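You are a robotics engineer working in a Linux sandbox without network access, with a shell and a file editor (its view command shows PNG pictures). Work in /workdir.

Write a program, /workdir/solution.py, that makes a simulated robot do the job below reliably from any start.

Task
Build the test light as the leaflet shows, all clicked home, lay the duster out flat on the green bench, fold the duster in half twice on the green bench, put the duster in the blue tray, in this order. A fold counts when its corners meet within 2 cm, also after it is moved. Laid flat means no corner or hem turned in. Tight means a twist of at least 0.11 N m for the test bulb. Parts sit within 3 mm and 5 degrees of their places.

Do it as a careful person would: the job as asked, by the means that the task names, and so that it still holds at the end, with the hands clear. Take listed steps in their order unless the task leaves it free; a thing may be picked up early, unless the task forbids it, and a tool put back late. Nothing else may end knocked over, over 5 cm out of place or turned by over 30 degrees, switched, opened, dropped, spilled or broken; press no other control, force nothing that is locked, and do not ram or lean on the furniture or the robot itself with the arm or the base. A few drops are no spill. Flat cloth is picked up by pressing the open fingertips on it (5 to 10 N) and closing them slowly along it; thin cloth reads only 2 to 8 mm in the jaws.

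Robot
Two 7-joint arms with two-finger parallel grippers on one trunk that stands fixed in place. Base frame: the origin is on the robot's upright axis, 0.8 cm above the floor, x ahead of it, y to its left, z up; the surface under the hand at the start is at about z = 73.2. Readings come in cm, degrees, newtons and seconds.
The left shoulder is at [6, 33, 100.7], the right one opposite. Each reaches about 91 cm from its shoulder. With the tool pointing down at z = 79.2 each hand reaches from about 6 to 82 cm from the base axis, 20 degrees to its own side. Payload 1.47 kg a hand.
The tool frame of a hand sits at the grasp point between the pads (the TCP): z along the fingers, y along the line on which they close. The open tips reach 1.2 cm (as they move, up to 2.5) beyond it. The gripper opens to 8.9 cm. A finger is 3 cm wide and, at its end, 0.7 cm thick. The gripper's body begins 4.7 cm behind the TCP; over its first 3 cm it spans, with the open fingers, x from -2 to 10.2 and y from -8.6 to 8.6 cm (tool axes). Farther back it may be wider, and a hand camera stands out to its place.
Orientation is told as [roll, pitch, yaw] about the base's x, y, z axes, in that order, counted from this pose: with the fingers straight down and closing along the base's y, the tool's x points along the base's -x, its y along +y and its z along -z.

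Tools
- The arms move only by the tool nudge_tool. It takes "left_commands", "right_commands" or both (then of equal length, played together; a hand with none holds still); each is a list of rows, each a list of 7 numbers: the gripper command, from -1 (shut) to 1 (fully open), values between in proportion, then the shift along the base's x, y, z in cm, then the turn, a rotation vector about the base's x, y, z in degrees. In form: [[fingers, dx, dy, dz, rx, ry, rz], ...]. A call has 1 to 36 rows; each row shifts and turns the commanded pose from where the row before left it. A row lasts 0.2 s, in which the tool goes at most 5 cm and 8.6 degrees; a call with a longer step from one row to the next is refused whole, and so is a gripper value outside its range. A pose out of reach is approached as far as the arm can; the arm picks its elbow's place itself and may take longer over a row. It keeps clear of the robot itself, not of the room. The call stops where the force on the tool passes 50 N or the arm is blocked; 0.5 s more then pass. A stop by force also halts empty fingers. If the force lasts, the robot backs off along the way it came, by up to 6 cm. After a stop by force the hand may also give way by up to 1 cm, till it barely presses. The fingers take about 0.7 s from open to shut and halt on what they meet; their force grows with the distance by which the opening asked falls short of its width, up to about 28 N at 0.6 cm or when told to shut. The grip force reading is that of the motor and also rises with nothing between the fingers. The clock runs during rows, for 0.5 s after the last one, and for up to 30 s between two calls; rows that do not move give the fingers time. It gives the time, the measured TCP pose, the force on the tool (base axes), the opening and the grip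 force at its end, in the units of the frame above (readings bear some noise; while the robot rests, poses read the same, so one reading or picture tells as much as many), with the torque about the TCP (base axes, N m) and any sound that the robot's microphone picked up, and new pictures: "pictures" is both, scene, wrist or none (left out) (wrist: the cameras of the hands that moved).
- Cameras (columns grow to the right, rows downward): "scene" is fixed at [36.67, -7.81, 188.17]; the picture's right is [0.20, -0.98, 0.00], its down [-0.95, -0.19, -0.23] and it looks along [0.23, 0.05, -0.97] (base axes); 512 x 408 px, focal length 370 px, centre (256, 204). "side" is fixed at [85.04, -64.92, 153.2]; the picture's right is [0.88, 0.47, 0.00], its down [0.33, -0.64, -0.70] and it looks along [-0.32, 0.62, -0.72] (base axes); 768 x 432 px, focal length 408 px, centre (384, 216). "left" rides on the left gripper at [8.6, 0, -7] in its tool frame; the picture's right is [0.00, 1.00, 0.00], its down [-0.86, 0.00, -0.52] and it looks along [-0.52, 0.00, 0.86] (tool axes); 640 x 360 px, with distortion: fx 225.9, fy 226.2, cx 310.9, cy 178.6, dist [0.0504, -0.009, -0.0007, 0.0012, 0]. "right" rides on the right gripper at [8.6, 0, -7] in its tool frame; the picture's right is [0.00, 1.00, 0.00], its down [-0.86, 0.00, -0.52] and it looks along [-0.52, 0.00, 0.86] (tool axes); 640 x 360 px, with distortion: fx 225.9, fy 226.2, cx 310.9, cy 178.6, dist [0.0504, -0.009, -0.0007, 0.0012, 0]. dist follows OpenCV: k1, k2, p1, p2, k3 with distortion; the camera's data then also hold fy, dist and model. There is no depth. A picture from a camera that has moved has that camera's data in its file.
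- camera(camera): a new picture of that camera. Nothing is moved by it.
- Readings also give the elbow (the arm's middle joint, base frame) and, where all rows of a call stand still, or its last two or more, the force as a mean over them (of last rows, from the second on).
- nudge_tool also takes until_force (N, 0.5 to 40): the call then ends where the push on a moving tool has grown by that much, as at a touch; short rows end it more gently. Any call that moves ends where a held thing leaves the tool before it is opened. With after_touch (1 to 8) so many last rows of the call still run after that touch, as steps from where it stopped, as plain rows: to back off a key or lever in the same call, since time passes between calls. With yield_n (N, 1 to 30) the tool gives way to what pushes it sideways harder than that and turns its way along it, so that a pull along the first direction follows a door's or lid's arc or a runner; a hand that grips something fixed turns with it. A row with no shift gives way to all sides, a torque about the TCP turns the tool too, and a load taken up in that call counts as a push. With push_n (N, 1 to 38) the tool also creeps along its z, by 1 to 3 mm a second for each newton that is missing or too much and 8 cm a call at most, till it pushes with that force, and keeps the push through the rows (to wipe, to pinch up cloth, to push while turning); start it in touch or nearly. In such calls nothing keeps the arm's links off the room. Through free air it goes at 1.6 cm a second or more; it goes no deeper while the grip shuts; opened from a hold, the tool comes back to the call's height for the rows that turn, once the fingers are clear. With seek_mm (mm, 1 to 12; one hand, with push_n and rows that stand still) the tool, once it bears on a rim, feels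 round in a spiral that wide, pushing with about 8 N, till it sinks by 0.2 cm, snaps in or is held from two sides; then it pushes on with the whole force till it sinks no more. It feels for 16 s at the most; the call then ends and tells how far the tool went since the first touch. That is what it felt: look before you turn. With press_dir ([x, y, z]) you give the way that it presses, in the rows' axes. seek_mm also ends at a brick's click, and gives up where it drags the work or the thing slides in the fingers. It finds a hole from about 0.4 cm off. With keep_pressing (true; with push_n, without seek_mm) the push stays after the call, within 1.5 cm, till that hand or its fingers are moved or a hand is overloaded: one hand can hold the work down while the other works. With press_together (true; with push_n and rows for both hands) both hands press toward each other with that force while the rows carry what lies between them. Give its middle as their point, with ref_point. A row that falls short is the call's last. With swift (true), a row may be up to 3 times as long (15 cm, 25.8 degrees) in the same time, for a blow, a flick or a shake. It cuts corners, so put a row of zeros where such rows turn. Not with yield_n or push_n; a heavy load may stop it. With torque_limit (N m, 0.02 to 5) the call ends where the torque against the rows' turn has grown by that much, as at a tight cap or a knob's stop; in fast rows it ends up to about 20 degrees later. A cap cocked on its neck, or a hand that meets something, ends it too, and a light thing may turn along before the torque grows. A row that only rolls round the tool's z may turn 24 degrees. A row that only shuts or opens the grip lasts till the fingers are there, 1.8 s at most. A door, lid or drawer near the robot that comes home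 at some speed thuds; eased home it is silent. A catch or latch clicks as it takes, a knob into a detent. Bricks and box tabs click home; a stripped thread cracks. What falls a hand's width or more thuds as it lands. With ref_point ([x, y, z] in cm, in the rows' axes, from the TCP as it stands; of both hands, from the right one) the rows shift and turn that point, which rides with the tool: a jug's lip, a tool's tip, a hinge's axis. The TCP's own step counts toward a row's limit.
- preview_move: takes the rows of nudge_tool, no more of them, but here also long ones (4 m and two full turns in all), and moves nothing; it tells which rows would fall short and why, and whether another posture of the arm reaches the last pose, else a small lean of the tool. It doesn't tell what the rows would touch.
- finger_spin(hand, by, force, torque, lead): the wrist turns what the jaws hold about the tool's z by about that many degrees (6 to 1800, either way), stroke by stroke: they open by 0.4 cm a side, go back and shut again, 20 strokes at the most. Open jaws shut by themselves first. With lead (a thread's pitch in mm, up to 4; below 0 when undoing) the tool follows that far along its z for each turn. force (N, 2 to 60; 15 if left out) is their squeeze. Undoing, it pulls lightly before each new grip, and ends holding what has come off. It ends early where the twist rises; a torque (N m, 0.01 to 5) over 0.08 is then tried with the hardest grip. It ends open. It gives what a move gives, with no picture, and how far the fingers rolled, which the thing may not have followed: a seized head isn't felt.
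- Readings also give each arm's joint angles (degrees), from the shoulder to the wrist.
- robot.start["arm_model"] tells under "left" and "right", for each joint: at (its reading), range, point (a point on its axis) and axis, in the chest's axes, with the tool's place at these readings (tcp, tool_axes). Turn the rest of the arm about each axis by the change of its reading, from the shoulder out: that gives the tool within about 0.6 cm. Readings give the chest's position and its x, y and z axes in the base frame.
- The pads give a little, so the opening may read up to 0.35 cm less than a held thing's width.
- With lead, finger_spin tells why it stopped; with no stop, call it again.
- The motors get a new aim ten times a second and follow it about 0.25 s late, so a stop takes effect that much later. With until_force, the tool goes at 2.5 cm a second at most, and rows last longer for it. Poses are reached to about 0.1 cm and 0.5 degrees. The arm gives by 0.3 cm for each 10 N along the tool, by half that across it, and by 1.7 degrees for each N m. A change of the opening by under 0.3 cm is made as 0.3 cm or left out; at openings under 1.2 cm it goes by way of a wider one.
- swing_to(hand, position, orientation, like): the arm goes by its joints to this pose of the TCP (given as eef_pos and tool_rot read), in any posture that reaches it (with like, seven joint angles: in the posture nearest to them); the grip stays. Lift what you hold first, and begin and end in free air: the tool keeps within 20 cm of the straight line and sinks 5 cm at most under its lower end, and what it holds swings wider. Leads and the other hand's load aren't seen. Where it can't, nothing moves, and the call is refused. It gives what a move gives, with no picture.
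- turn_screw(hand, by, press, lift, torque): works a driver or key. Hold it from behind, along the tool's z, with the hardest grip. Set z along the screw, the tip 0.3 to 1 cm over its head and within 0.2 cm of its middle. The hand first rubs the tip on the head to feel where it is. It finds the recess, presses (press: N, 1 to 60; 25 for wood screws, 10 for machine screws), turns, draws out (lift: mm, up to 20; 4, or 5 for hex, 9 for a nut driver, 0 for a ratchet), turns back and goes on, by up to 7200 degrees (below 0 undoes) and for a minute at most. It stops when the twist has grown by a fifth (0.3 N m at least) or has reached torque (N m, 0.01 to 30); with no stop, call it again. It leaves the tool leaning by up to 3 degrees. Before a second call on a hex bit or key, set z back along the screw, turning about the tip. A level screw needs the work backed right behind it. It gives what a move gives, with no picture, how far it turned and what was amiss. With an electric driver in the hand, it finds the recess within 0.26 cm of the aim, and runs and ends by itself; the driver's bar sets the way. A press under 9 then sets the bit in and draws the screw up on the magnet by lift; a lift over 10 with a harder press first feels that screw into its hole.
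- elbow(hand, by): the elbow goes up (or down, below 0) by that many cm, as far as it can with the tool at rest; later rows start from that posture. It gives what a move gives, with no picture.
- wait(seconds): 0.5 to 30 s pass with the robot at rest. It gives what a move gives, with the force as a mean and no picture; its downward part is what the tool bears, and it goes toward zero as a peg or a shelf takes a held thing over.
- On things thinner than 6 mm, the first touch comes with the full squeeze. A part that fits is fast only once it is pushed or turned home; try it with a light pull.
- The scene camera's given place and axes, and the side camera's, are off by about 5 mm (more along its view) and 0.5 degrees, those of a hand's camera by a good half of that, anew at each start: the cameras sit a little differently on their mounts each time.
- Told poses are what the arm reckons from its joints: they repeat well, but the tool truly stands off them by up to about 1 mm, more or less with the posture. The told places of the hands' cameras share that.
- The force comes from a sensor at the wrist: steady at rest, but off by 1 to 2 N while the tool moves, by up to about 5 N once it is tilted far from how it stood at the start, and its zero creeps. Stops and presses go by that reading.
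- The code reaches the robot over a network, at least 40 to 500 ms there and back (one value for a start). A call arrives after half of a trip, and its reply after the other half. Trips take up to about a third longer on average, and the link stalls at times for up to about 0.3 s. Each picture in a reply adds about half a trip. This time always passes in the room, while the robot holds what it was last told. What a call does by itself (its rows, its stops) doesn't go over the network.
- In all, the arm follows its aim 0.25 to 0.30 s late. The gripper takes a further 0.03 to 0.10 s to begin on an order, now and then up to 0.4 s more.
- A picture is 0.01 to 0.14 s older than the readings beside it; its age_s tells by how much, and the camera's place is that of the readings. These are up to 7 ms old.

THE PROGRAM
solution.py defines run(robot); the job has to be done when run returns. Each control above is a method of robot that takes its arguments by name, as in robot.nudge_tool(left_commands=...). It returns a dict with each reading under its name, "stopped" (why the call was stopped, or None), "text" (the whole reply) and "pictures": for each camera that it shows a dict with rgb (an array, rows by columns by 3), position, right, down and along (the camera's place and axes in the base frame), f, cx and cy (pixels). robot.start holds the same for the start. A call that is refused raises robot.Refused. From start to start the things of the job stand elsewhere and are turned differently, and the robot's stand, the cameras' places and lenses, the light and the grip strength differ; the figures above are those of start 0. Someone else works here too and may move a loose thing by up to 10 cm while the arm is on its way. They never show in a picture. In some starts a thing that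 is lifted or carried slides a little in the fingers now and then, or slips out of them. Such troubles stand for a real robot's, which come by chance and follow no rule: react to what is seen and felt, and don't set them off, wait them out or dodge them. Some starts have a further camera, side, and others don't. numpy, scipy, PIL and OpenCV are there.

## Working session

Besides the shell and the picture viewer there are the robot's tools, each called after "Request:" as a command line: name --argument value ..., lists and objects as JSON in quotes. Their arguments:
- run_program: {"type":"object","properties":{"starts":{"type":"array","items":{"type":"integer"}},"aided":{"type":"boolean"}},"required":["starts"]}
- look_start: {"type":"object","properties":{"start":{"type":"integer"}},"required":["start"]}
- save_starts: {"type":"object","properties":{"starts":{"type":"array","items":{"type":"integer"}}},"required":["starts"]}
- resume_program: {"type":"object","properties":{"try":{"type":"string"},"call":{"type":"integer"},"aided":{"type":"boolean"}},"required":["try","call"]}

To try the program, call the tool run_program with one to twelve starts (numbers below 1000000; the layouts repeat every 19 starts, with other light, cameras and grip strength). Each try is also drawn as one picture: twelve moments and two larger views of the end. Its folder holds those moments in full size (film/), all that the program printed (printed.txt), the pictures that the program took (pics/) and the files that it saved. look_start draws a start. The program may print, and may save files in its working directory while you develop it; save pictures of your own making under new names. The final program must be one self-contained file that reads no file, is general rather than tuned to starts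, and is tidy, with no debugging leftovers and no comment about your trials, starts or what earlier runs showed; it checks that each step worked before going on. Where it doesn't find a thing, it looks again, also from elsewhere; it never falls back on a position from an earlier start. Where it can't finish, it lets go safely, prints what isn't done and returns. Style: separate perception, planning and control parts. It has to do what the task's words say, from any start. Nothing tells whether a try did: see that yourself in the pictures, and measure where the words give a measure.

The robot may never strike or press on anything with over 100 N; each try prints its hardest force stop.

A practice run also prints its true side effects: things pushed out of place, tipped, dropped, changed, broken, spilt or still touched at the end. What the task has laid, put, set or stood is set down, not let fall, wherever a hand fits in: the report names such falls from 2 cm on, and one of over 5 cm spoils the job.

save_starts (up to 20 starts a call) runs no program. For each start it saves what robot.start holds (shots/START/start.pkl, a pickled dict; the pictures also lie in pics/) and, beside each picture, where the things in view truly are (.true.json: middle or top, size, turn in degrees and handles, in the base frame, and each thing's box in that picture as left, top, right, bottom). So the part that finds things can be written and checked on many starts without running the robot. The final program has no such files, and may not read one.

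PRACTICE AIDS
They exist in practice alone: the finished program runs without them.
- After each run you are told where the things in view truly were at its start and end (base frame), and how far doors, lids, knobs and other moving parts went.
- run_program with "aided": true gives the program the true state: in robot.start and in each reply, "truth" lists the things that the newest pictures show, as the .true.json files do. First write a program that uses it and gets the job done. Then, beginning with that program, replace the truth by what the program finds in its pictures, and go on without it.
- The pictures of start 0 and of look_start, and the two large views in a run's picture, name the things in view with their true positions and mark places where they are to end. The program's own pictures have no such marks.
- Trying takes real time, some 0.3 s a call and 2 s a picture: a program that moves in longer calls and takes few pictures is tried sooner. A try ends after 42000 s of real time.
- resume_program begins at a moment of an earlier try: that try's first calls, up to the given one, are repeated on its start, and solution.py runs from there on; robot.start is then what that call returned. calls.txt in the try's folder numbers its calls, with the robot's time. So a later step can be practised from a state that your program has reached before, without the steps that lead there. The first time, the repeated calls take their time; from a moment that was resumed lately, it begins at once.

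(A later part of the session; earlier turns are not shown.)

```bash
cd /workdir && python dev/res2.py 141 158; cat dev/trace.py | head -120
```

```text
141 57 l-0:0/25:10>30    0.73 over [-0.0 -0.1] low [ 0.1] side [-0.0 -0.3] z [ 0.2  0.3] oh1.7/0.5 scoop 2.2 2.0 hem+0.5 err+0.1
141 60 l-0:0/25:10>30    1.04 over [ 0.7  0.8] low [ 0.2] side [-0.2 -0.3] z [ 0.2  0.3] oh1.4/1.4 scoop 2.8 2.7 hem+0.0 err+0.3
141 62 r+0:0/25:10>24    0.92 over [ 0.5 -0.3] low [ 0.2] side [ 0.1 -0.2] z [ 0.1  0.3] oh1.6/0.8 scoop 2.2 1.7 hem+0.3 err+0.1
141 66 l+-10:0/20:10>24  3.26 over [ 1.5  1.2] low [ 0.2] side [ 1.3 -1.4] z [-0.1  0.0] oh1.4/1.3 scoop 3.5 2.3 hem-1.5 err+0.1
141 70 l-0:0/25:10>30    0.91 over [ 0.7  0.4] low [ 0.2] side [-0.1 -0.1] z [ 0.0  0.6] oh1.6/1.3 scoop 3.0 2.3 hem+0.1 err+0.5
141 71 l-0:0/25:10>24    1.34 over [ 1.0  0.0] low [ 0.2] side [ 0.2  0.5] z [ 0.0  0.3] oh1.5/1.1 scoop 2.8 2.3 hem+0.1 err+0.1
141 72 l-10:0/20:10>24   5.70 over [ 0.1 -0.2] low [ 0.0] side [ 2.4 -3.1] z [ 0.4  0.4] oh1.4/1.1 scoop 3.4 2.0 1.7 hem-0.1 err+0.8
141 73 l-10:0/20:-12>30  1.04 over [-0.4 -0.4] low [ 0.2] side [-0.8 -0.1] z [ 0.3  0.2] oh0.9/0.6 scoop 2.7 2.5 hem+0.7 err+0.6
141 75 l-0:0/25:10>24    5.91 over [ 0.7  0.6] low [ 0.2] side [ 2.2 -3.0] z [ 0.3  0.1] oh1.3/1.0 scoop 2.7 2.3 1.9 hem-0.7 err+0.4
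158 76 l-0:0/25:10>24    1.12 over [ 0.8  0.3] low [ 0.2] side [-0.3 -0.5] z [ 0.1  0.4] oh1.7/1.1 scoop 2.0 1.8 hem-0.7 err+0.2
158 78 l-0:0/25:10>30    1.97 over [ 1.8  1.5] low [ 0.1] side [ 0.4  0.1] z [ 0.1  0.1] oh1.6/1.5 scoop 2.7 2.7 hem+0.7 err+0.1
158 79 l-10:0/20:10>18   1.75 over [ 1.5  1.0] low [ 0.0] side [-0.5  0.3] z [ 0.1  0.3] oh1.6/1.5 scoop 2.6 2.6 hem-1.1 err+0.1
158 84 l-0:0/25:10>30    2.59 over [ 2.0  1.0] low [ 0.3] side [ 0.8  0.7] z [ 0.2  0.6] oh1.9/1.3 scoop 3.6 2.3 hem+0.2 err+0.3
158 85 l-10:0/20:10>24   1.44 over [ 1.3  0.3] low [ 0.1] side [-0.5  0.2] z [ 0.1  0.5] oh1.6/1.7 scoop 3.3 2.8 hem-0.3 err+0.2
158 88 l-0:0/25:10>30    1.28 over [ 0.8  0.7] low [ 0.2] side [-0.5  0.1] z [ 0.0  0.1] oh1.8/1.4 scoop 2.9 2.8 hem+0.1 err+0.2
158 91 l-10:0/20:10>24   0.99 over [ 0.7  0.1] low [ 0.1] side [-0.5 -0.3] z [ 0.2  0.4] oh1.6/1.1 scoop 2.5 1.9 hem+0.1 err+0.1
158 96 r+0:0/25:10>24    6.67 over [ 1.8  1.5] low [ 1.2] side [-2.7 -2.6] z [ 0.1  0.6] oh2.0/0.9 scoop 2.6 2.4 hem-0.6 err+1.1
import traceback
def after(cls,name,fn):
    f=getattr(cls,name)
    def g(self,*a,**k):
        x=f(self,*a,**k)
        try: fn(self,x,*a,**k)
        except Exception as e: log('traceerr',name,repr(e))
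        return x
    setattr(cls,name,g)
def tr(p,h):
    t=TRUTH.get(TN[p])
    return '' if t is None else 'true %s t%d'%(apply(inverse(h.frame),t['centre']),t['tilt'])
def ps(p,P): return '%s t%.0f y%.0f'%(p.middle(P),tilt_of(P),bearing(-P[:3,2]) if abs(P[2,2])<.9 else bearing(P[:3,0]))
TAG=['init']
_print=print
def print(*a,**k):
    _print(*a,**k)
    if 'file' not in k: log('PRINT #%d'%_N[0],*a)
after(Hand,'view',lambda h,v:keep(v,TAG[0],frame=h.frame,side=h.side))
after(Link,'call',lambda L,r,*a,**k:heard(r) and log('   #%d'%_N[0],heard(r)))
after(Workcell,'calibrate',lambda c,x,h,a:log('cal #%d'%_N[0],h.side,(inverse(true_frame(shot_truth(start_id()%19)))@h.frame)[:3,3],(inverse(h.told_mount)@h.mount)[:3,3]))
after(Workcell,'survey',lambda c,x,h,w=False:log('survey #%d v%d'%(_N[0],_V[0]),w,[(p.name[-4:],*p.middle(P)[:2].round().astype(int).tolist()) for p,P in c.scene.poses.items() if p not in c.scene.fitted]))
after(Builder,'inspect',lambda b,x,p:log('inspect #%d v%d'%(_N[0],_V[0]),p.name[-6:],x,ps(p,b.scene.poses[p]),tr(p,b.hand)))
after(TransferPlanner,'step',lambda s,t,h:log(' plan',s.hand.side,t and '%.0f>%.0f w%.1f o%.1f grip%s to %s'%(180-tilt_of(t.start@t.grip),180-tilt_of(t.goal@t.grip),t.width,t.opening,t.grip[:3,3],t.goal[:2,3].round(1))))
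after(Builder,'take',lambda b,x,p,t:log(' took #%d'%_N[0],b.hand.opening))
_sd=Builder.set_down
def sd(b,p,place,seat):
    TAG[0]='held'; b.hand.view(); TAG[0]=p.name[-4:]; log(' over #%d v%d'%(_N[0],_V[0]),(b.hand.pose-place)[:3,3],tr(p,b.hand)); n=_N[0]; x=_sd(b,p,place,seat); log(' set',x,_N[0]-n,(b.hand.pose-place)[:3,3],b.hand.force); return x
Builder.set_down=sd
after(Builder,'latch_holder',lambda b,x,r:log(' latch #%d'%_N[0],x))
after(Builder,'press_home',lambda b,x,p:log(' pressed #%d'%_N[0],np.array(ZS[-3:])-ZS[-4]))
ZS=[]
after(Hand,'touch',lambda h,x,p,*a,**k:ZS.extend([p[2,3],h.pose[2,3]]))
after(Hand,'bear',lambda h,x,*a,**k:ZS.append(h.pose[2,3]))
TW=[]
after(Hand,'nudge',lambda h,x,*a,**k:TW.append(h.twist) if 'twist' in k else 'torque_limit' in k and log(' stroke #%d'%_N[0],x[:30]))
after(Builder,'wring',lambda b,x,*a:(log(' wring #%d'%_N[0],x,np.array(TW[-12:])),TW.clear()))
after(Hand,'bear',lambda h,x,f,*a,**k:f>100 and log('  bear #%d'%_N[0],f,h.force,h.pose[:3,3]))
def save_state(c,name,folder=None):
    pickle.dump(dict(hands=[(h.frame,h.mount,h.told_mount,h.is_calibrated,h.asked) for h in c.hands],parked=[h.side for h in c.parked],low=c.scene.low,high=c.scene.high,clutter=c.scene.clutter,poses={KIT.index(p):P for p,P in c.scene.poses.items()},fitted=[KIT.index(p) for p in c.scene.fitted],sounds=c.link.sounds,tray=c.scene.tray,folder=folder,call=_N[0]),open(name+'.state','wb')); folder or log('STATE',name,'#%d'%_N[0],'t%.0f'%c.link.reading['clock'])
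def load_state(robot,path):
    fix_start(robot); c=Workcell(Link(robot)); d=pickle.load(open(path,'rb'))
    for h,x in zip(c.hands,d['hands']): h.frame,h.mount,h.told_mount,h.is_calibrated,h.asked=x
    c.parked=[h for h in c.hands if h.side in d['parked']]; S=c.scene=Scene.__new__(Scene); S.low,S.high,S.clutter=d['low'],d['high'],d['clutter']; S.poses={KIT[i]:P for i,P in d['poses'].items()}; S.fitted=[KIT[i] for i in d['fitted']]; c.link.sounds+=d['sounds']; S.tray=d.get('tray'); c.folder=d.get('folder'); return c
after(Builder,'fit',lambda b,x,p:save_state(b.cell,p.name.split()[-1]))

def corners(F): return apply(inverse(F),TRUTH['duster']['own_corners'])
def gaps(F):
    C=corners(F); return np.sort([length(a-b) for a,b in itertools.combinations(C,2)])
_TOP=[0]; LAST=[None]
after(Hand,'view',lambda h,v:LAST.__setitem__(0,v))
def looked(f,d):
    v=LAST[0]; n=len(f.folds); half=(24,18,12)[n]; c=f.place if n==0 else d.middle; k=128/half; F=f.hand.frame
    im=v.sample(v.rgb,at_height(grid(c-half,c+half-1/k,1/k),f.level()))[::-1,::-1,::-1].copy(); C=corners(F)
    for i,p in enumerate(C): cv2.circle(im,(int((c[1]+half-p[1])*k),int((c[0]+half-p[0])*k)),2,[(0,0,255),(255,0,0),(0,0,0),(255,255,255)][i],1)
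    G=gaps(F); tag='%d #%d f%d %.2f'%(start_id(),_N[0],n,[TRUTH['duster']['lies_open'],G[1],G[-1]][n]); cv2.putText(im,tag,(3,250),0,.5,(255,255,255),1); cv2.imwrite('top%02d.png'%_TOP[0],im); _TOP[0]+=1
    more=''
    if n: A=d.axes(f.folds[0]); more='%s %s %s'%(np.diff(d.spans(A[0]))[[0,-1],0].round(1),np.diff(d.spans(A[1]))[[0,-1],0].round(1),np.r_[A@(C[:,:2]-d.middle).T,C.T[2:]].round(1).tolist())
    log('look',tag,'v%d'%_V[0],int(is_folded(d,f.folds) if n else is_flat(d,False)),'a%.2f'%(d.area/DUSTER_SIDE**2*2**n),d.middle.round(1),more,*(['oh%.1f/%.1f'%(f.scene.low[0]-d.ends()[0,0],-22.5-np.sort(C[:,0])[1])] if n and d.ends()[0,0]<-22 else []))
    save_state(f.cell,'c%d'%_N[0],{k:v for k,v in f.__dict__.items() if k not in('cell','scene','hand','planner')})
after(Folder,'look',looked)
after(Folder,'__init__',lambda f,x,c:log('folder #%d'%_N[0],f.place,f.scene.tray[:2,3],f.scene.low,f.scene.high))

def after_static(cls,name,fn):
    f=getattr(cls,name)
    def g(*a,**k):
        x=f(*a,**k)
        try: fn(x,*a,**k)
        except Exception as e: log('traceerr',name,repr(e))
        return x
    setattr(cls,name,staticmethod(g))
def near(h,n=1):
    C=corners(h.frame); p=apply(h.pose,[0,0,2.45]); return C[np.argsort(length(C-p))[:n]]
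def slid(t,x,st):
    if len(t.hands)>1: log('  at edge #%d'%_N[0],*[near(h)[0].round(1) for h in t.hands],*[h.read('wrist_force')[2] for h in t.hands])
after(Team,'slide',slid)
def hemlog(x,t,c,w):
    C=corners(t.hands[0].frame); C=C[C[:,2]<4]; C=C[np.argsort(-C[:,1])]
    log('  hem #%d'%_N[0],c.hem.round(),x.round(1).tolist(),'true',(C-at_height(c.hem,0)).round(1).tolist(),*([apply(inverse(h.pose),near(h)[0]).round(1) for h in t.hands] if w>20 else []))
after_static(Folder,'find_hem',hemlog)
def glided(t,x,P,W,step):
    h=t.hands[0]; C=corners(h.frame); p=apply(h.pose,[0,0,2.45])
    if step<1 and len(W)>4: log('  scoop #%d'%_N[0],h.side[0],*[k.opening for k in t.hands],'y%.0f'%p[1],'z',*np.sort(C[:,2])[::-1].round(1)[:(C[:,2]>1).sum()]); cv2.imwrite('shot%03d_scoop.png'%_N[0],cv2.resize(h.view().rgb[60:360,110:510,::-1],(267,200),interpolation=cv2.INTER_AREA))
after(Team,'glide',glided)
def ds(c): return ' '.join('%s%s%d:%d/%d:%d>%d'%(s.hand.side[0],'+-'[s.facing<0],s.roll,s.last_roll,s.lean,s.last_lean,round(np.degrees(np.arctan2(p[:2,2]@c.along,-p[2,2])))) for s,p in zip(c.scoops,c.landing[-2]))+' w%.0f c%.0f'%(bearing(c.along),c.cost)
_th=Folder.take_hem
def th(f,t,c): log('  plan',ds(c)); _th(f,t,c)
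Folder.take_hem=th
after(Link,'call',lambda L,r,n,**k:n=='nudge_tool' and 'short' in r['text'] and log('   #%d'%_N[0],'SHORT',extra(r)[:300]))
after(Link,'call',lambda L,r,n,**k:n=='elbow' and log('   elbow #%d'%_N[0],k['hand'][0],np.array(r[k['hand']+'_joint angles']).round().astype(int)))
```

```bash
cd /workdir && cat > /tmp/r3.py <<'E'
import sys,glob,re,numpy as np,ast
np.set_printoptions(precision=1,suppress=True,linewidth=200,sign=' ',floatmode='fixed')
for d in sorted(sum((glob.glob('runs/%s_*'%a) for a in sys.argv[1:]),[])):
    B=None;Ls=[]
    for l in open(d+'/log.txt'):
        if ' folder ' in l: low=re.findall(r'\[.*?\]',l)[2]
        if ' look ' in l and '[[' in l:
            f=int(l.split()[4][1]); C=np.array(ast.literal_eval(l[l.index('[['):l.index(']]')+2])).T
            if f==1: B=C; oh=l.split()[-1]; Ls.append(np.array(re.findall(r'\[.*?\]',l)[2][1:-1].split(),float).mean())
            elif B is not None:
                s=np.sign(C[:,1].mean()); top=s*B[:,1]<0; m=C[~top].mean(0)
                print(d[5:].replace('_start',' '),'over',s*(C[top,1]-m[1]),oh,'len',np.array(Ls),'z',B[top,2],'run',abs(B[top,1]),abs(B[~top,1]),low[:8]); B=None
E
python /tmp/r3.py 141 158; sed -n '/ folder /,$p' runs/158_start80/log.txt | grep " f1 " | cut -c1-200;  sed -n '/ folder /,$p' runs/158_start77/log.txt | grep " f1 " | cut -c1-200; cat src/28_bench.py
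```

```text
141 57 over [-0.0 -0.1] oh1.7/0.5 len [ 27.4  27.4] z [ 0.9 -0.4] run [ 12.3  13.1] [ 13.8  13.9] [-22.5 -
141 60 over [ 0.7  0.8] oh1.4/1.4 len [ 27.2  27.4  27.6  27.4] z [-0.0 -0.3] run [ 13.5  13.9] [ 13.5  13.2] [-22.5 -
141 62 over [ 0.5 -0.3] oh1.6/0.8 len [ 27.4  27.8] z [ 0.0 -0.1] run [ 13.1  13.2] [ 13.6  14.2] [-22.4 -
141 66 over [ 1.5  1.2] oh1.4/1.3 len [ 27.1  27.0] z [ 0.0 -0.6] run [ 13.4  14.0] [ 13.5  13.3] [-22.5 -
141 70 over [ 0.7  0.4] oh1.6/1.3 len [ 27.5  27.5] z [-0.3 -0.4] run [ 13.5  13.5] [ 12.9  13.7] [-22.4 -
141 71 over [ 1.0  0.0] oh1.5/1.1 len [ 27.4  27.6] z [ 0.4  0.0] run [ 13.6  13.5] [ 13.2  13.7] [-22.5 -
141 72 over [ 0.1 -0.2] oh1.4/1.1 len [ 27.4  27.4  27.1  27.1] z [ 2.2 -0.6] run [ 13.4  13.5] [ 12.5  13.2] [-22.3 -
141 73 over [-0.4 -0.4] oh0.9/0.6 len [ 27.4  27.6] z [-0.3 -0.0] run [ 14.1  13.2] [ 13.4  13.3] [-22.5 -
141 75 over [ 0.7  0.6] oh1.3/1.0 len [ 27.4  27.4] z [ 1.6 -0.4] run [ 13.5  13.8] [ 13.2  13.5] [-22.3 -
158 76 over [ 0.8  0.3] oh1.7/1.1 len [ 27.4  27.5] z [ 0.3 -0.4] run [ 13.1  13.3] [ 13.2  13.8] [-22.5 -
158 78 over [ 1.8  1.5] oh1.6/1.5 len [ 27.4  27.4] z [-0.0 -0.2] run [ 13.5  13.7] [ 13.5  13.7] [-22.5 -
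158 79 over [ 1.5  1.0] oh1.6/1.5 len [ 27.4  27.5] z [-0.2 -0.5] run [ 13.8  13.7] [ 13.3  13.5] [-22.4 -
158 84 over [ 2.0  1.0] oh1.9/1.3 len [ 27.8  27.6] z [-0.3 -0.4] run [ 13.9  13.4] [ 13.1  13.7] [-22.4 -
158 85 over [ 1.3  0.3] oh1.6/1.7 len [ 27.5  27.3  26.8  27.4] z [-0.4 -0.6] run [ 13.7  13.6] [ 13.5  13.7] [-22.5 -
158 88 over [ 0.8  0.7] oh1.8/1.4 len [ 27.2  27.2] z [ 0.0 -0.1] run [ 13.5  13.7] [ 13.0  13.7] [-22.4 -
158 91 over [ 0.7  0.1] oh1.6/1.1 len [ 27.4  27.4] z [-0.4 -0.5] run [ 13.4  13.2] [ 13.4  13.7] [-22.4 -
158 96 over [ 1.8  1.5] oh2.0/0.9 len [ 27.2  27.6] z [ 1.6 -0.2] run [ 12.7  13.5] [ 13.6  11.5] [-22.5 -
1096 look 80 #613 f1 0.44 v98 1 a1.00 [-13.2  29.3] [13.4 13.5] [27.2 28.1] [[-6.6, -6.3, -6.5, -6.7], [-13.5, -13.2, 13.7, 13.4], [0.4, 0.5, 0.5, 0.4]]
1135 look 80 #622 f1 0.44 v99 1 a1.00 [-9.5 23.9] [13.4 13.3] [27.1 28.3] [[-6.7, -6.5, -6.7, -6.9], [-14.0, -13.7, 13.0, 12.8], [0.4, 0.5, 0.5, 0.4]] oh0.8/0.7
1165 look 80 #631 f1 0.68 v100 1 a0.99 [-10.3  23.8] [13.5 13.4] [26.9 28.2] [[-6.6, -6.3, -6.8, -6.9], [-14.1, -14.0, 12.8, 12.6], [-0.5, 0.1, 0.5, 0.4]] oh1.5/1.7
1192 look 80 #640 f1 0.67 v101 1 a0.97 [-10.4  23.8] [13.5 13. ] [26.3 28. ] [[-6.7, -6.4, -6.7, -6.9], [-14.2, -14.2, 12.5, 12.3], [-1.1, -0.5, 0.5, 0.4]] oh1.1/2.0
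1227 look 80 #649 f1 0.75 v102 0 a0.90 [-10.1  23.9] [13.5 13.4] [24.8 25.3] [[-6.7, -6.3, -6.8, -6.9], [-13.9, -14.2, 11.7, 11.4], [-2.2, -1.7, 0.5, 0.4]] oh0.0/1.4
1239 look 77 #693 f1 1.14 v113 1 a0.98 [-6.6 27.4] [13.3 13.5] [27.  27.4] [[-7.1, -7.2, -7.1, -6.1], [13.4, 13.3, -13.4, -13.6], [-0.2, -0.2, 0.3, -0.2]]
1275 look 77 #702 f1 1.21 v114 1 a0.97 [-10.2  28. ] [13.2 13.3] [26.8 27.5] [[-7.1, -7.2, -6.9, -5.8], [13.2, 13.0, -13.8, -13.9], [-0.2, -0.2, -0.3, -0.8]] oh1.4/1.5
1304 look 77 #711 f1 1.12 v115 0 a0.98 [-10.6  26. ] [13.4  6.3] [25.9 28.3] [[-7.2, -7.3, -7.3, -6.3], [13.1, 13.0, -13.5, -13.5], [-0.2, -0.2, -0.8, -1.3]] oh1.2/1.8
def bench_extent(views):
    """Low and high corner of the part of the bench top that is seen round the board."""
    places = grid((-45, -60), (70, 110), 0.5)
    green = np.max([view.sample(view.colours["green"], at_height(places, 0)) for view in views], 0) > 0.5
    patches, _ = ndimage.label(ndimage.binary_opening(green, iterations=2))
    top = patches == np.argmax(np.bincount(patches.ravel())[1:]) + 1
    xs, ys = places[top.sum(1) > 16, 0, 0], places[0, top.sum(0) > 16, 1]
    return np.array([xs[0], ys[0]]), np.array([xs[-1], ys[-1]])


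def front_edge(views, rough):
    """Where the bench top begins, from those views that can't see the bench's front."""
    places = at_height(grid((rough - 3, -10), (rough + 3, 60), 0.1), 0)
    green = sum(view.sample(view.colours["green"], places) * (view.eye[0] > rough + 1) for view in views).sum(1)
    return places[np.argmax(np.convolve(green, [1, 1, 1, 0, -1, -1, -1], "valid")) + 3, 0, 0] if green.any() else rough


def find_clutter(views, known, low, high, ground=("green",)):
    """Points on whatever stands on the bench besides the known pieces: all space through which no ground is seen."""
    places = grid(np.maximum(low + 1.5, -40), np.minimum(high - 1.5, (34, 90)), 0.6)
    heights = np.r_[np.arange(0.3, CLUTTER_HEIGHT, 0.7), np.arange(CLUTTER_HEIGHT + 1, LEAFLET_HEIGHT, 1.5)]
    layers = []
    for view in views:
        clear = view.outside(known, 3)
        layers.append(np.dstack([sum(view.colours[name] for name in ground), view.unhidden * (1 - clear), view.unhidden * clear]))
    solid = np.zeros(places.shape[:2] + heights.shape, bool)
    for level, height in enumerate(heights):
        seen = np.max([view.sample(layer, at_height(places, height)) for view, layer in zip(views, layers)], 0) > 0.5
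        green, explained, unexplained = np.moveaxis(seen, -1, 0)
        below = solid[..., level - 1] if level else ndimage.binary_opening(~green & (unexplained | ~explained))
        solid[..., level] = below & ~green
    tallest = np.minimum(CLUTTER_EDGE_HEIGHT + 0.3 * ndimage.distance_transform_edt(solid[..., 0]), CLUTTER_HEIGHT)
    solid &= heights < (tallest + LEAFLET_SLOPE * np.maximum(places[..., 0] - low[0] - BACK_ROW, 0))[..., None]
    sides, tops = (solid & ~ndimage.binary_erosion(solid, np.ones(shape)) for shape in ((3, 3, 1), (1, 1, 3)))
    tops[::2], tops[:, ::2], tops[..., 0] = False, False, False
    x, y, z = np.nonzero(sides | tops)
    return at_height(places[x, y], heights[z])


class Scene:
    """What is known of the bench: its extent, the parts' poses and everything else that stands on it."""

    def __init__(self, views):
        self.low, self.high = bench_extent(views)
        self.poses, self.fitted, self.tray = {}, [], None
        self.clutter = find_clutter(views, self.pieces(), self.low, self.high)

    def pieces(self):
        return [BOARD] + RIM_PIECES + [piece for part, pose in self.poses.items() for piece in part.at(pose)]

    def finder(self, part, views):
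        others = [(other.colour, piece) for other, pose in self.poses.items() if other is not part for piece in other.at(pose)]
        alike = RIM_PIECES + [piece for colour, piece in others if colour == part.colour]
        return Finder(part, views, alike, [piece for _, piece in others])

    def update(self, views, low, high):
        """Finds the loose parts within the rectangle anew, each at a place of its own, and then the clutter."""
        self.poses = {part: self.poses[part] for part in self.fitted}
        sightings = []
        for part in (part for part in KIT if part not in self.fitted):
            finder = self.finder(part, views)
            poses = finder.search(np.maximum(low, self.low + 1), high)[:3]
            sightings.append([(part, pose, finder.quality(pose) - 0.45) for pose in poses] + [None])

        def worth(choice):
            found = [sighting for sighting in choice if sighting]
            clash = any(length(a.middle(pose_a) - b.middle(pose_b)) < 0.4 * (a.size[:2].min() + b.size[:2].min())
                        for (a, pose_a, _), (b, pose_b, _) in itertools.combinations(found, 2))
            return -1 if clash else sum(excess * abs(excess) for _, _, excess in found)

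        self.poses.update(sighting[:2] for sighting in max(itertools.product(*sightings), key=worth) if sighting)
        self.clutter = find_clutter(views, self.pieces(), self.low, self.high)

    def update_tray(self, views):
        outline = Outline.find(views, "blue", TRAY_HEIGHT, (self.low[0], 0), self.high + 3)
        middle, sides, yaw = cv2.minAreaRect(outline.points.astype(np.float32)) if outline else (0, 0, 0)
        if np.abs(np.subtract(sides, TRAY_SIDE)).max() > 2:
            raise Mishap("the tray isn't seen")
        self.tray = pose_of(at_height(middle, 0), turn(UP * yaw))

    def update_duster_side(self, views):
        """Finds the tray, the front edge of the bench, and the clutter apart from the duster."""
        self.update_tray(views)
        self.low[0] = front_edge(views, self.low[0])
        self.clutter = find_clutter(views, self.pieces() + [apply(self.tray, TRAY)], self.low, self.high, ("green", "yellow"))

    def space(self, without=(), board=True, more=()):
        things = [apply(pose, part.skin) for part, pose in self.poses.items() if part not in without]
        things += [] if self.tray is None else [apply(self.tray, TRAY_SKIN)]
        return Space(np.concatenate([self.clutter, *more] + things + [BOARD_SKIN] * board), self.high[1] - 0.5)
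```

```bash
cd /workdir && cat > /tmp/e.py <<'E'
import sys; sys.path.insert(0,'dev')
from ed import *
sub('80',"mean(0) - 0.5 * carry.along])","mean(0) + 0.25 * carry.along])")
sub('10',"THIN_OVERHANG, THICK_OVERHANG = 1.45, 1.9 ","THIN_OVERHANG, THICK_OVERHANG = 1.45, 1.75 ")
sub('80',"""        angle, ends = -bearing(way), duster.ends()
""","""        angle, ends = -bearing(way), duster.ends(way, FOLDED_LENGTHS[len(self.folds) - 1])
""")
sub('80',"length(np.subtract(*duster.ends(way))))","length(ends[1] - ends[0]))")
sub('80',"plan_turn(space, self.hand, duster.middle, places, angle)","plan_turn(space, self.hand, ends.mean(0), places, angle)")
sub('10',"DUSTER_SIDE = 27.4\n","DUSTER_SIDE = 27.4\nFOLDED_LENGTHS = 27.3, 13.2  # The duster's least length after one and two folds.\n")
sub('30','''    def ends(self, direction=(1, 0)):
        """The middles of the side behind and of the side ahead."""
        return self.middle + np.outer(np.median(self.spans(direction), 0), self.axes(direction)[0])
''','''    def ends(self, direction, least):
        """The middles of the side behind and of the side ahead. They are `least` apart even if the side behind droops."""
        behind, ahead = np.median(self.spans(direction), 0)
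        return self.middle + np.outer((min(behind, ahead - least), ahead), self.axes(direction)[0])
''')
sub('30',"return excess.min() > -2 and excess.max() < 2","return np.median(excess, 1).min() > -2 and excess.max() < 2")
E
python /tmp/e.py; sed -i 's/d\.ends()/d.ends(BACK,0)/g' dev/trace.py; grep -n "\.ends(" src/*.py; ls runs/158_start83/v; cat runs/158_start83/log.txt | head -20
```

```text
src/80_duster.py:148:        angle, ends = -bearing(way), duster.ends(way, FOLDED_LENGTHS[len(self.folds) - 1])
000_init.pkl
001_init.pkl
002_init.pkl
003_init.pkl
004_init.pkl
005_init.pkl
006_init.pkl
007_init.pkl
008_init.pkl
009_init.pkl
010_init.pkl
011_init.pkl
012_init.pkl
013_init.pkl
014_init.pkl
015_init.pkl
016_init.pkl
017_init.pkl
018_init.pkl
019_init.pkl
020_init.pkl
021_init.pkl
022_init.pkl
  42 PRINT #26 Finding the board with the right hand: the board's seats aren't seen clearly
  72 PRINT #47 Finding the board with the right hand: the board's seats aren't seen clearly
 104 PRINT #68 Finding the board with the right hand: the board's seats aren't seen clearly
 104 PRINT #68 Stopped because the board can't be measured. Not done: fit the bulb holder; fit the skirt ring; fit the test bulb; fit the switch; fit the fuse bridge; fit the probe terminal; fit the pilot neon; lay the duster flat, fold it twice and put it in the tray.
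```

```bash
cd /workdir && ./build.sh dev/trace.py dev/w1.py dev/w2.py && cat > /tmp/c83.py <<'E'
import sys; sys.path.insert(0,'dev')
from lib import *
vs=[loadv(f) for f in sorted(glob.glob('runs/158_start83/v/*.pkl'))[2:9]]
ims=[]
for v in vs[:6]:
    im=v.rgb[...,::-1].copy()
    for p in v.project(BOARD[1::2]): cv2.circle(im,tuple(p.round().astype(int).tolist()),2,(0,0,255),1)
    for part in RIMS: cv2.circle(im,tuple(v.project(at_height(part.seat[:3,3],RIM_TOP)).round().astype(int).tolist()),1,(255,0,0),1)
    ims.append(cv2.resize(im,(480,270),interpolation=cv2.INTER_AREA))
for v in vs: print([ (s.round().tolist(),round(m,2)) for s,m in (match_rims(v,p,18) for p in RIMS.values())])
cv2.imwrite('m.png',np.vstack([np.hstack(ims[:3]),np.hstack(ims[3:])]))
print(inverse(true_frame(vs[-1].d['truth']))@vs[-1].d['frame'])
E
python /tmp/c83.py
```

```text
[([4.0, 3.0], 0.64), ([7.0, 0.0], 0.63), ([10.0, -4.0], 0.72), ([-11.0, 10.0], 0.79), ([11.0, -0.0], 0.79)]
[([-4.0, -4.0], 0.62), ([-0.0, -0.0], 0.56), ([6.0, 4.0], 0.7), ([-14.0, -17.0], 0.8), ([1.0, 4.0], 0.76)]
[([-16.0, -0.0], 0.36), ([-2.0, -17.0], 0.36), ([-3.0, 7705.0], 0.29), ([-14.0, -8.0], 0.39), ([-4.0, -14.0], 0.36)]
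[([5.0, -15.0], 0.34), ([17.0, -3.0], 0.36), ([-2.0, 18.0], 0.37), ([0.0, 0.0], 0), ([11.0, 9.0], 0.48)]
[([-10.0, -1.0], 0.34), ([7.0, -3.0], 0.42), ([66554.0, -4.0], 0.29), ([-28.0, 10.0], 0.3), ([20.0, 7.0], 0.29)]
[([-8.0, 17.0], 0.4), ([-2.0, 4.0], 0.41), ([1.0, -2.0], 0.42), ([-9.0, 14.0], 0.28), ([17.0, 7.0], 0.35)]
[([-14.0, -1.0], 0.36), ([16.0, 18.0], 0.35), ([-17.0, 19.0], 0.16), ([-1.0, 19.0], 0.43), ([18.0, 13.0], 0.29)]
[[ 1.    0.02  0.    0.4 ]
 [-0.02  1.    0.    0.72]
 [ 0.    0.    1.   -2.2 ]
 [ 0.    0.    0.    1.  ]]
```

View /workdir/m.png

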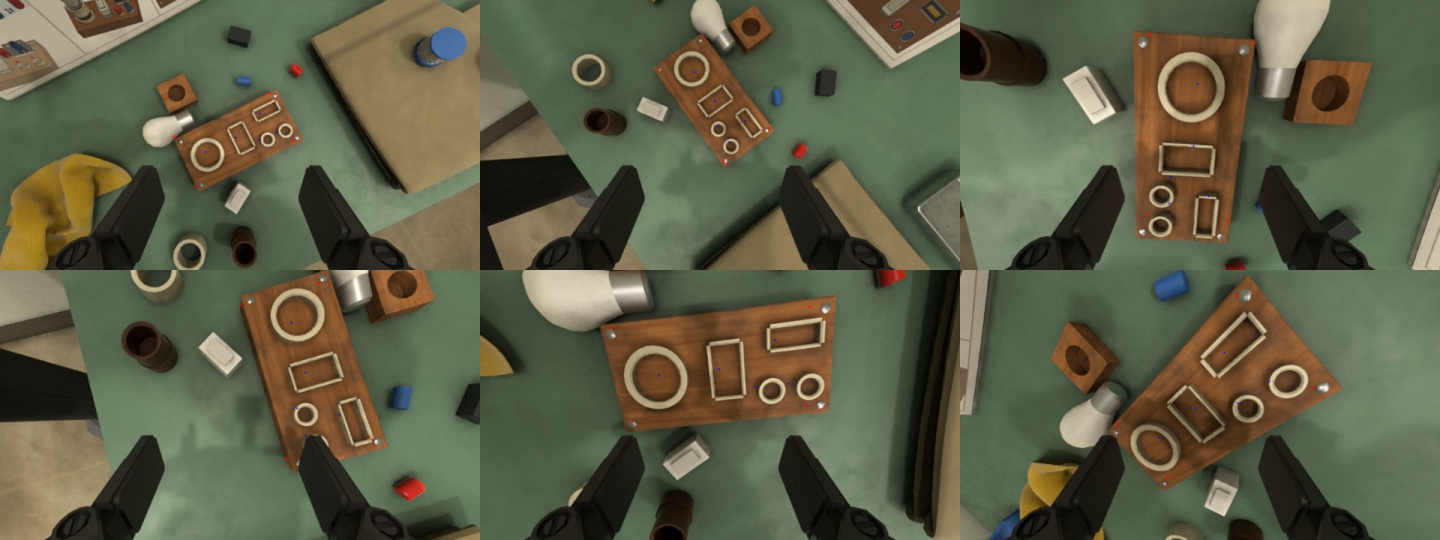

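```bash
cd /workdir && cat > /tmp/c84.py <<'E'
import sys; sys.path.insert(0,'dev')
from lib import *
for d in sorted(glob.glob('runs/158_*')+glob.glob('runs/141_*')):
    fs=sorted(glob.glob(d+'/v/*init.pkl'))
    vs=[loadv(f) for f in fs[2:4]]; F=vs[1].d['frame']
    for v in vs: M=inverse(F)@v.d['frame']; v.pose=M@v.pose; v.tool=M@v.tool
    T=inverse(true_frame(loadv(fs[-1]).d['truth'])); t=time.time()
    o=[]
    for u in (vs[:1],vs):
        b,s=find_board(u,(-22,-28),(22,28),np.arange(-3.5,3.6,.5),range(-8,9),0.25); o+=[(T@F@b)[:3,3],round(s,2)]
    print(d[5:],'bench',round(inverse(T)[2,3],1),(T@F)[:3,3],*o,'%.1fs'%(time.time()-t))
E
python /tmp/c84.py
```

```text
141_start57 bench 74.2 [-0.12 -0.34 -0.2 ] [-0.12 -0.34 -0.2 ] 0.76 [ 0.13 -0.09 -0.2 ] 0.88 2.8s
141_start58 bench 73.4 [ 0.11  0.02 -0.4 ] [ 0.11  0.02 -0.9 ] 0.74 [ 0.11  0.02 -0.9 ] 0.84 2.8s
141_start60 bench 73.3 [-0.24 -0.09 -0.3 ] [-0.24 -0.09 -0.3 ] 0.76 [ 0.01 -0.09 -0.3 ] 0.86 2.9s
141_start62 bench 73.6 [-0.52  0.21 -0.6 ] [-0.52  0.21 -0.6 ] 0.7 [-0.52 -0.04 -0.6 ] 0.83 2.9s
141_start63 bench 73.6 [ 0.53  0.43 -0.6 ] [ 0.53  0.43 -0.1 ] 0.75 [ 0.28  0.43 -0.1 ] 0.83 3.0s
141_start64 bench 73.2 [ 0.2  -0.01 -0.2 ] [ 0.2  -0.01 -0.2 ] 0.77 [ 0.2  -0.01 -0.2 ] 0.83 2.8s
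141_start66 bench 73.5 [-0.01 -0.38 -0.5 ] [-0.01 -0.13  0.  ] 0.77 [-0.01 -0.13  0.  ] 0.87 2.9s
141_start70 bench 74.0 [0.54 0.29 0.  ] [ 0.54  0.29 -0.5 ] 0.75 [ 0.29  0.3  -0.5 ] 0.84 2.9s
141_start71 bench 75.0 [ 0.17 -0.21 -1.  ] [ 0.17 -0.21 -1.  ] 0.77 [ 0.17  0.04 -1.  ] 0.88 2.8s
141_start72 bench 74.4 [ 0.2  -0.24  0.6 ] [ 0.2  -0.24 -0.4 ] 0.74 [ 0.2   0.01 -0.4 ] 0.86 2.8s
141_start73 bench 74.0 [-0.38 -0.46  0.  ] [-0.39 -0.21 -0.5 ] 0.75 [-0.14 -0.21 -0.5 ] 0.86 2.9s
141_start75 bench 73.6 [0.01 0.63 2.4 ] [ 0.01 -0.12 -0.6 ] 0.76 [ 0.01  0.13 -1.1 ] 0.8 2.8s
158_start76 bench 74.6 [-0.12 -0.34  0.4 ] [-0.12 -0.34  0.4 ] 0.75 [ 0.13 -0.09 -0.1 ] 0.87 2.9s
158_start77 bench 74.9 [-0.08  0.18 -0.9 ] [-0.08  0.18 -0.9 ] 0.71 [ 0.17  0.18 -0.9 ] 0.82 2.9s
158_start78 bench 73.2 [-0.09  0.32 -0.2 ] [-0.09  0.32 -0.7 ] 0.71 [-0.08  0.07 -0.7 ] 0.83 2.9s
158_start79 bench 74.0 [ 0.15  0.4  -1.  ] [0.15 0.15 0.  ] 0.73 [0.15 0.15 0.  ] 0.81 2.8s
158_start80 bench 74.0 [ 0.05 -0.77  0.  ] [ 0.05 -0.77 -0.5 ] 0.77 [ 0.29 -0.26  0.  ] 0.89 2.8s
158_start83 bench 74.2 [ 0.4   0.72 -2.2 ] [0.14 0.23 0.3 ] 0.78 [ 0.14  0.23 -0.2 ] 0.83 2.8s
158_start84 bench 74.7 [-0.01  0.19  0.3 ] [-0.01 -0.06 -0.2 ] 0.77 [-0.01  0.19 -0.7 ] 0.82 2.8s
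158_start85 bench 73.6 [-0.24  0.16 -0.6 ] [ 0.01  0.16 -0.1 ] 0.77 [-0.24  0.16 -0.6 ] 0.84 2.7s
158_start86 bench 74.2 [ 0.39  0.6  -1.2 ] [ 0.39  0.6  -0.7 ] 0.76 [ 0.39  0.35 -0.2 ] 0.83 2.8s
158_start88 bench 74.2 [ 0.31  0.45 -1.2 ] [ 0.31  0.45 -1.2 ] 0.73 [ 0.06  0.2  -0.7 ] 0.79 2.9s
158_start91 bench 73.2 [-0.31  0.16 -1.2 ] [-0.31  0.16 -0.7 ] 0.76 [-0.31  0.16 -0.7 ] 0.83 3.0s
158_start96 bench 73.4 [ 0.36  0.04 -0.4 ] [ 0.36  0.04 -0.4 ] 0.77 [ 0.11  0.29 -0.4 ] 0.87 2.9s
```

```bash
cd /workdir && cat > /tmp/e.py <<'E'
import sys; sys.path.insert(0,'dev')
from ed import *
sub('70',"(22, 28), [0], range(-8, 9), 0.25)","(22, 28), np.arange(-3.5, 4, 0.5), range(-8, 9), 0.25)")
sub('24',"points = at_height(places, height + BOARD_SIZE[2])","points = at_height(places, height + 0.8 * BOARD_SIZE[2])  # Its sides add to its outline.")
E
python /tmp/e.py; grep -n "STATE" runs/158_start86/log.txt; sed -n '/STATE switch/,$p' runs/158_start86/log.txt | cut -c1-170 | head -24; ls runs/158_start86/v | tail -3; cat src/45_space.py
```

```text
14: 242 STATE holder #139 t223
21: 289 STATE ring #168 t276
49: 489 STATE bulb #279 t471
57: 543 STATE switch #316 t532
 543 STATE switch #316 t532
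 562 inspect #331 v60 bridge True [ 4.98 13.15  0.7 ] t90 y135 true [ 4.92 13.2   0.71] t90
 563  plan right 0>0 w2.1 o4.0 grip[0.   1.99 1.08] to [-9.9 14.5]
 570 PRINT #336 The fuse bridge: it has moved; looking again.
 576 inspect #341 v62 bridge False [ 4.98 13.15  0.7 ] t90 y135 true [10.51 11.    0.71] t90
 592 survey #354 v66 False [('idge', 0, 6), ('inal', 7, -14), ('neon', -6, -1)]
 602 inspect #361 v68 bridge True [-0.06  5.96  4.13] t16 y65 true [10.51 11.    0.71] t90
 665  plan right None
 725  plan left None
 790  plan right None
 851  plan left None
 959 PRINT #361 The fuse bridge: there is no way to take it; looking again.
 991 survey #374 v72 False [('idge', 0, 6), ('inal', 7, -14), ('neon', -6, -1)]
1000 inspect #381 v74 bridge True [-0.26  5.69  4.39] t16 y62 true [10.51 11.    0.71] t90
1060  plan right None
1151  plan left None
1220  plan right None
1281  plan left None
1369 PRINT #381 The fuse bridge: there is no way to take it; looking again.
1400 survey #394 v78 False [('idge', 0, 5), ('inal', 7, -14), ('neon', -6, -1)]
1409 inspect #402 v80 bridge True [-0.1   4.85  5.69] t56 y91 true [10.51 11.    0.71] t90
1410  plan right None
1410  plan left None
1410  plan right None
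113_itch.pkl
114_itch.pkl
115_itch.pkl
class Space:
    """The obstacles on the bench and the wall beside it, and ways for a hand among them."""

    def __init__(self, points, wall):
        self.points, self.wall, self.straight_wrist_cost = points.astype(np.float32), wall, 0
        self.tree = cKDTree(points)

    def clearance(self, poses, opening, load=None):
        """Distance of the gripper and its load (points in the tool frame) from the obstacles, up to 3 cm."""
        boxes = gripper_boxes(opening).astype(np.float32)
        middles, halves = boxes.mean(1)[:, None], np.diff(boxes, axis=1) / 2
        bulk = np.concatenate([box(*corners) * [1, side, 1] for corners in boxes[2:] for side in (1, -1)])
        gaps = []
        for pose in poses:
            outline = apply(pose, bulk)
            gap = min(3.0, 3 * outline[:, 2].min(), self.wall - 1 - outline[:, 1].max())
            local = (self.points - pose[:3, 3].astype(np.float32)) @ pose[:3, :3].astype(np.float32)
            local[:, 1] = np.abs(local[:, 1])
            local = local[(local[:, 2] < 5.5) & (local[:, 1] < 11.5) & (np.abs(local[:, 0] - 3) < 12)]
            beyond = np.abs(local - middles) - halves
            gap = (length(np.maximum(beyond, 0)) + np.minimum(beyond.max(-1), 0)).min(initial=gap)
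            if load is not None:
                carried = apply(pose, load)
                gap = min(gap, carried[:, 2].min(), self.tree.query(carried, distance_upper_bound=3)[0].min())
            gaps.append(gap)
        return np.array(gaps)

    def elbow_room(self, hand, joints):
        """How far the arm's middle joints keep from the wall."""
        return self.wall - apply(inverse(hand.frame), hand.arm.chain(joints)[1][:, 2:6])[..., 1].max(1)

    def strain(self, hand, poses):
        """A cost for holding each pose: it grows near the arm's limits and is infinite beyond them.

        To get through a straight wrist, an arm throws its elbow out to the side that the fingers point away from.
        """
        poses = np.asarray(poses)
        joints, reached = hand.arm.solve(hand.frame @ poses)
        spare = np.minimum(joints - hand.arm.low, hand.arm.high - joints)
        spare[:, 3] = np.minimum(joints[:, 3] - 33, 183 - joints[:, 3])
        room = self.elbow_room(hand, joints)
        cost = np.sum(np.maximum(30 - spare, 0) ** 2, 1) / 300 + 8 * (room < 12.5) * (13.5 - room)
        leftward = np.sum(heading(hand.outward(poses[:, :3, 3]) + 90) * poses[:, :2, 2], 1)
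        is_wall_in_reach = (leftward < 0.02) & (self.wall - hand.shoulder[1] < 45)
        cost += self.straight_wrist_cost * (joints[:, 5] < 4) * np.where(is_wall_in_reach, 8, 1)
        return np.where(reached & (spare[:, 3] > 5) & (room > 11), cost, np.inf)

    def cheapest(self, options, costs, opening, margin, roomy, lowest):
        """Index and cost of the cheapest option (a list of poses) that is clear of everything; a narrow gap costs more."""
        choice = None
        for index in np.argsort(costs):
            if costs[index] < lowest:
                gap = self.clearance(options[index], opening).min()
                cost = costs[index] + 3 * max(roomy - gap, 0)
                if gap >= margin and cost < lowest:
                    choice, lowest = index, cost
        return choice, lowest

    def best(self, hand, options, costs, opening, margin, roomy=1.0, lowest=np.inf):
        """Index and cost of the cheapest option that the hand reaches clear of everything."""
        options, costs = np.asarray(options), np.asarray(costs, float)
        order, choice = np.argsort(costs), None
        for first in range(0, len(order), 40):
            batch = order[first:first + 40]
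            batch = batch[costs[batch] < lowest]
            if not len(batch):
                break
            strains = self.strain(hand, options[batch].reshape(-1, 4, 4)).reshape(len(batch), -1).max(1)
            index, lowest = self.cheapest(options[batch], costs[batch] + strains, opening, margin, roomy, lowest)
            choice = choice if index is None else batch[index]
        return choice, lowest

    def passable(self, hand, postures, opening, margin, load=None):
        """Whether the hand keeps clear of the obstacles, and the elbow of the wall, in all the postures."""
        if postures is None:
            return False
        room, poses = self.elbow_room(hand, postures), inverse(hand.frame) @ hand.arm.chain(postures)[0]
        return room.min() > min(12, room[0] - 0.3) and self.clearance(poses, opening, load).min() >= margin

    def ways_up(self, hand, pose, joints, opening, load):
        """Poses in free air that the hand gets to from `pose` in a straight line, each with its usual posture."""
        margin = min(1.0, self.clearance([pose], opening, load)[0] - 0.25)
        inward, ways = at_height(-heading(hand.outward(pose[:3, 3])), 0), []
        slants = [0 * inward, 0.3 * inward, -0.3 * inward, (0, -0.4, 0), 0.8 * inward]
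        for rise in [0] + [level - pose[2, 3] for level in (9, 12, 15, 19, 23, 28) if level > pose[2, 3] + 1]:
            tops = np.array([shifted(pose, rise * (UP + slant)) for slant in slants])
            for top in tops[self.clearance(tops, opening, load) > 2]:
                postures = hand.arm.follow(joints, hand.frame @ np.array(hand.way(pose, top, 1.5)))
                if self.passable(hand, postures, opening, margin, load):
                    ways.append((top, postures[-1]))
                    break
        return ways

    def can_swing(self, hand, start, end, load):
        """Whether the way by the joints is clear between two stops, each a pose with its posture."""
        count = int(np.abs(start[1] - end[1]).max() / 7 + length((start[0] - end[0])[:3, 3]) / 3) + 2
        return self.passable(hand, np.linspace(start[1], end[1], count), hand.opening, 2, load)

    def detours(self, hand, goal):
        """Stops in the free air nearer to the shoulder, halfway round to the goal."""
        outwards = np.array([hand.outward(pose[:3, 3]) for pose in (hand.aim, goal)])
        roll = wrap([azimuth_and_lean(pose)[0] for pose in (hand.aim, goal)] - outwards).mean()
        poses = np.array([pose_of(at_height(hand.shoulder[:2] + heading(outward) * reach, 22), attitude(outward + roll))
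                          for reach in (48, 40) for outward in (outwards.mean(), *outwards)])
        return [(pose, posture) for pose, posture, reached in zip(poses, *hand.arm.solve(hand.frame @ poses)) if reached]

    def route(self, hand, goal, opening, load, direct):
        """The stops of the lowest clear way to the goal: straight up to the first, swings to the others, and down."""
        usual, final = hand.arm.solve(hand.frame @ np.array([hand.aim, goal]))[0]
        ups = (self.ways_up(hand, hand.aim, hand.read("joint angles"), hand.opening, load)
               or self.ways_up(hand, hand.aim, usual, hand.opening, load))
        downs = self.ways_up(hand, goal, final, opening, load)
        for stops in sorted(itertools.product(ups, downs), key=lambda stops: sum(pose[2, 3] for pose, _ in stops)):
            if direct and self.can_swing(hand, *stops, load):
                return stops
        for detour in self.detours(hand, goal):
            up, down = (next((end for end in ends if self.can_swing(hand, end, detour, load)), None) for ends in (ups, downs))
            if up and down:
                return up, detour, down
        raise NoWay("there is no clear way for the hand")

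    def parking(self, hand):
        """A pose in which the hand is out of the other one's way."""
        poses = np.array([pose_of(at_height(hand.shoulder[:2] + heading(angle) * reach, 25), attitude(angle))
                          for angle in range(-45, 46, 5) for reach in (38, 45)])
        costs = np.abs(poses[:, 1, 3] - (50 if hand.side == "left" else -42)) / 5 + np.maximum(poses[:, 0, 3] + 12, 0) / 8
        choice, _ = self.best(hand, poses[:, None], costs, FULL_OPENING, 2.5)
        if choice is None:
            raise Mishap("there is no room to park the hand")
        return poses[choice]

    def hides(self, eyes, target):
        """Whether an obstacle stands between each eye and the target."""
        lines = target + unit(eyes - target)[:, None] * np.arange(1.5, 14, 0.5)[:, None]
        return self.tree.query(lines, distance_upper_bound=1)[0].min(1) < 0.9

    def viewpoint(self, hand, points, distance, direction=UP, roll=None):
        """A tool pose from which the camera sees the points, from about that distance and direction."""
        target = np.mean(points, 0)
        outward, camera = hand.outward(target), hand.camera_model()
        unhidden = cv2.erode(camera.unhidden, np.ones((15, 15), np.uint8))
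        sights = unit([(x, y, 1) for x in (0, -0.4, 0.4) for y in (-0.2, -0.42, 0.03)]) @ hand.mount[:3, :3].T
        present = wrap(azimuth_and_lean(hand.aim)[0] - outward)
        poses, costs = [], []
        for azimuth in range(-140, 141, 20):
            side, away = heading(outward + azimuth), heading(outward)
            turning = abs(azimuth - present) / 150 if roll is None else abs(azimuth - roll) / 25
            for lean, sight, far in itertools.product((0 * side, 18 * side, 35 * side, -15 * side, 20 * away, 38 * away),
                                                      sights, (1, 1.25)):
                rotation = attitude(outward + azimuth, lean)
                ray = rotation @ sight
                poses.append(pose_of(target - ray * distance * far - rotation @ hand.mount[:3, 3], rotation))
                costs.append(turning + length(lean) / 70 + 12 * length(ray + unit(direction)) ** 2 + 5 * (far - 1)
                             + abs(sight[1]))
        poses, costs = np.array(poses), np.array(costs)
        seen = camera.sample(unhidden, (np.asarray(points) - poses[:, None, :3, 3]) @ poses[:, :3, :3]).mean(1)
        costs += 3 * self.hides((poses @ hand.mount)[:, :3, 3], target) + 40 * (1 - seen)
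        costs[poses[:, 2, 3] < 6] = np.inf
        choice, _ = self.best(hand, poses[:, None], costs, FULL_OPENING, 1.5)
        if choice is None:
            raise Mishap("the hand's camera can't be brought there")
        return poses[choice]
```

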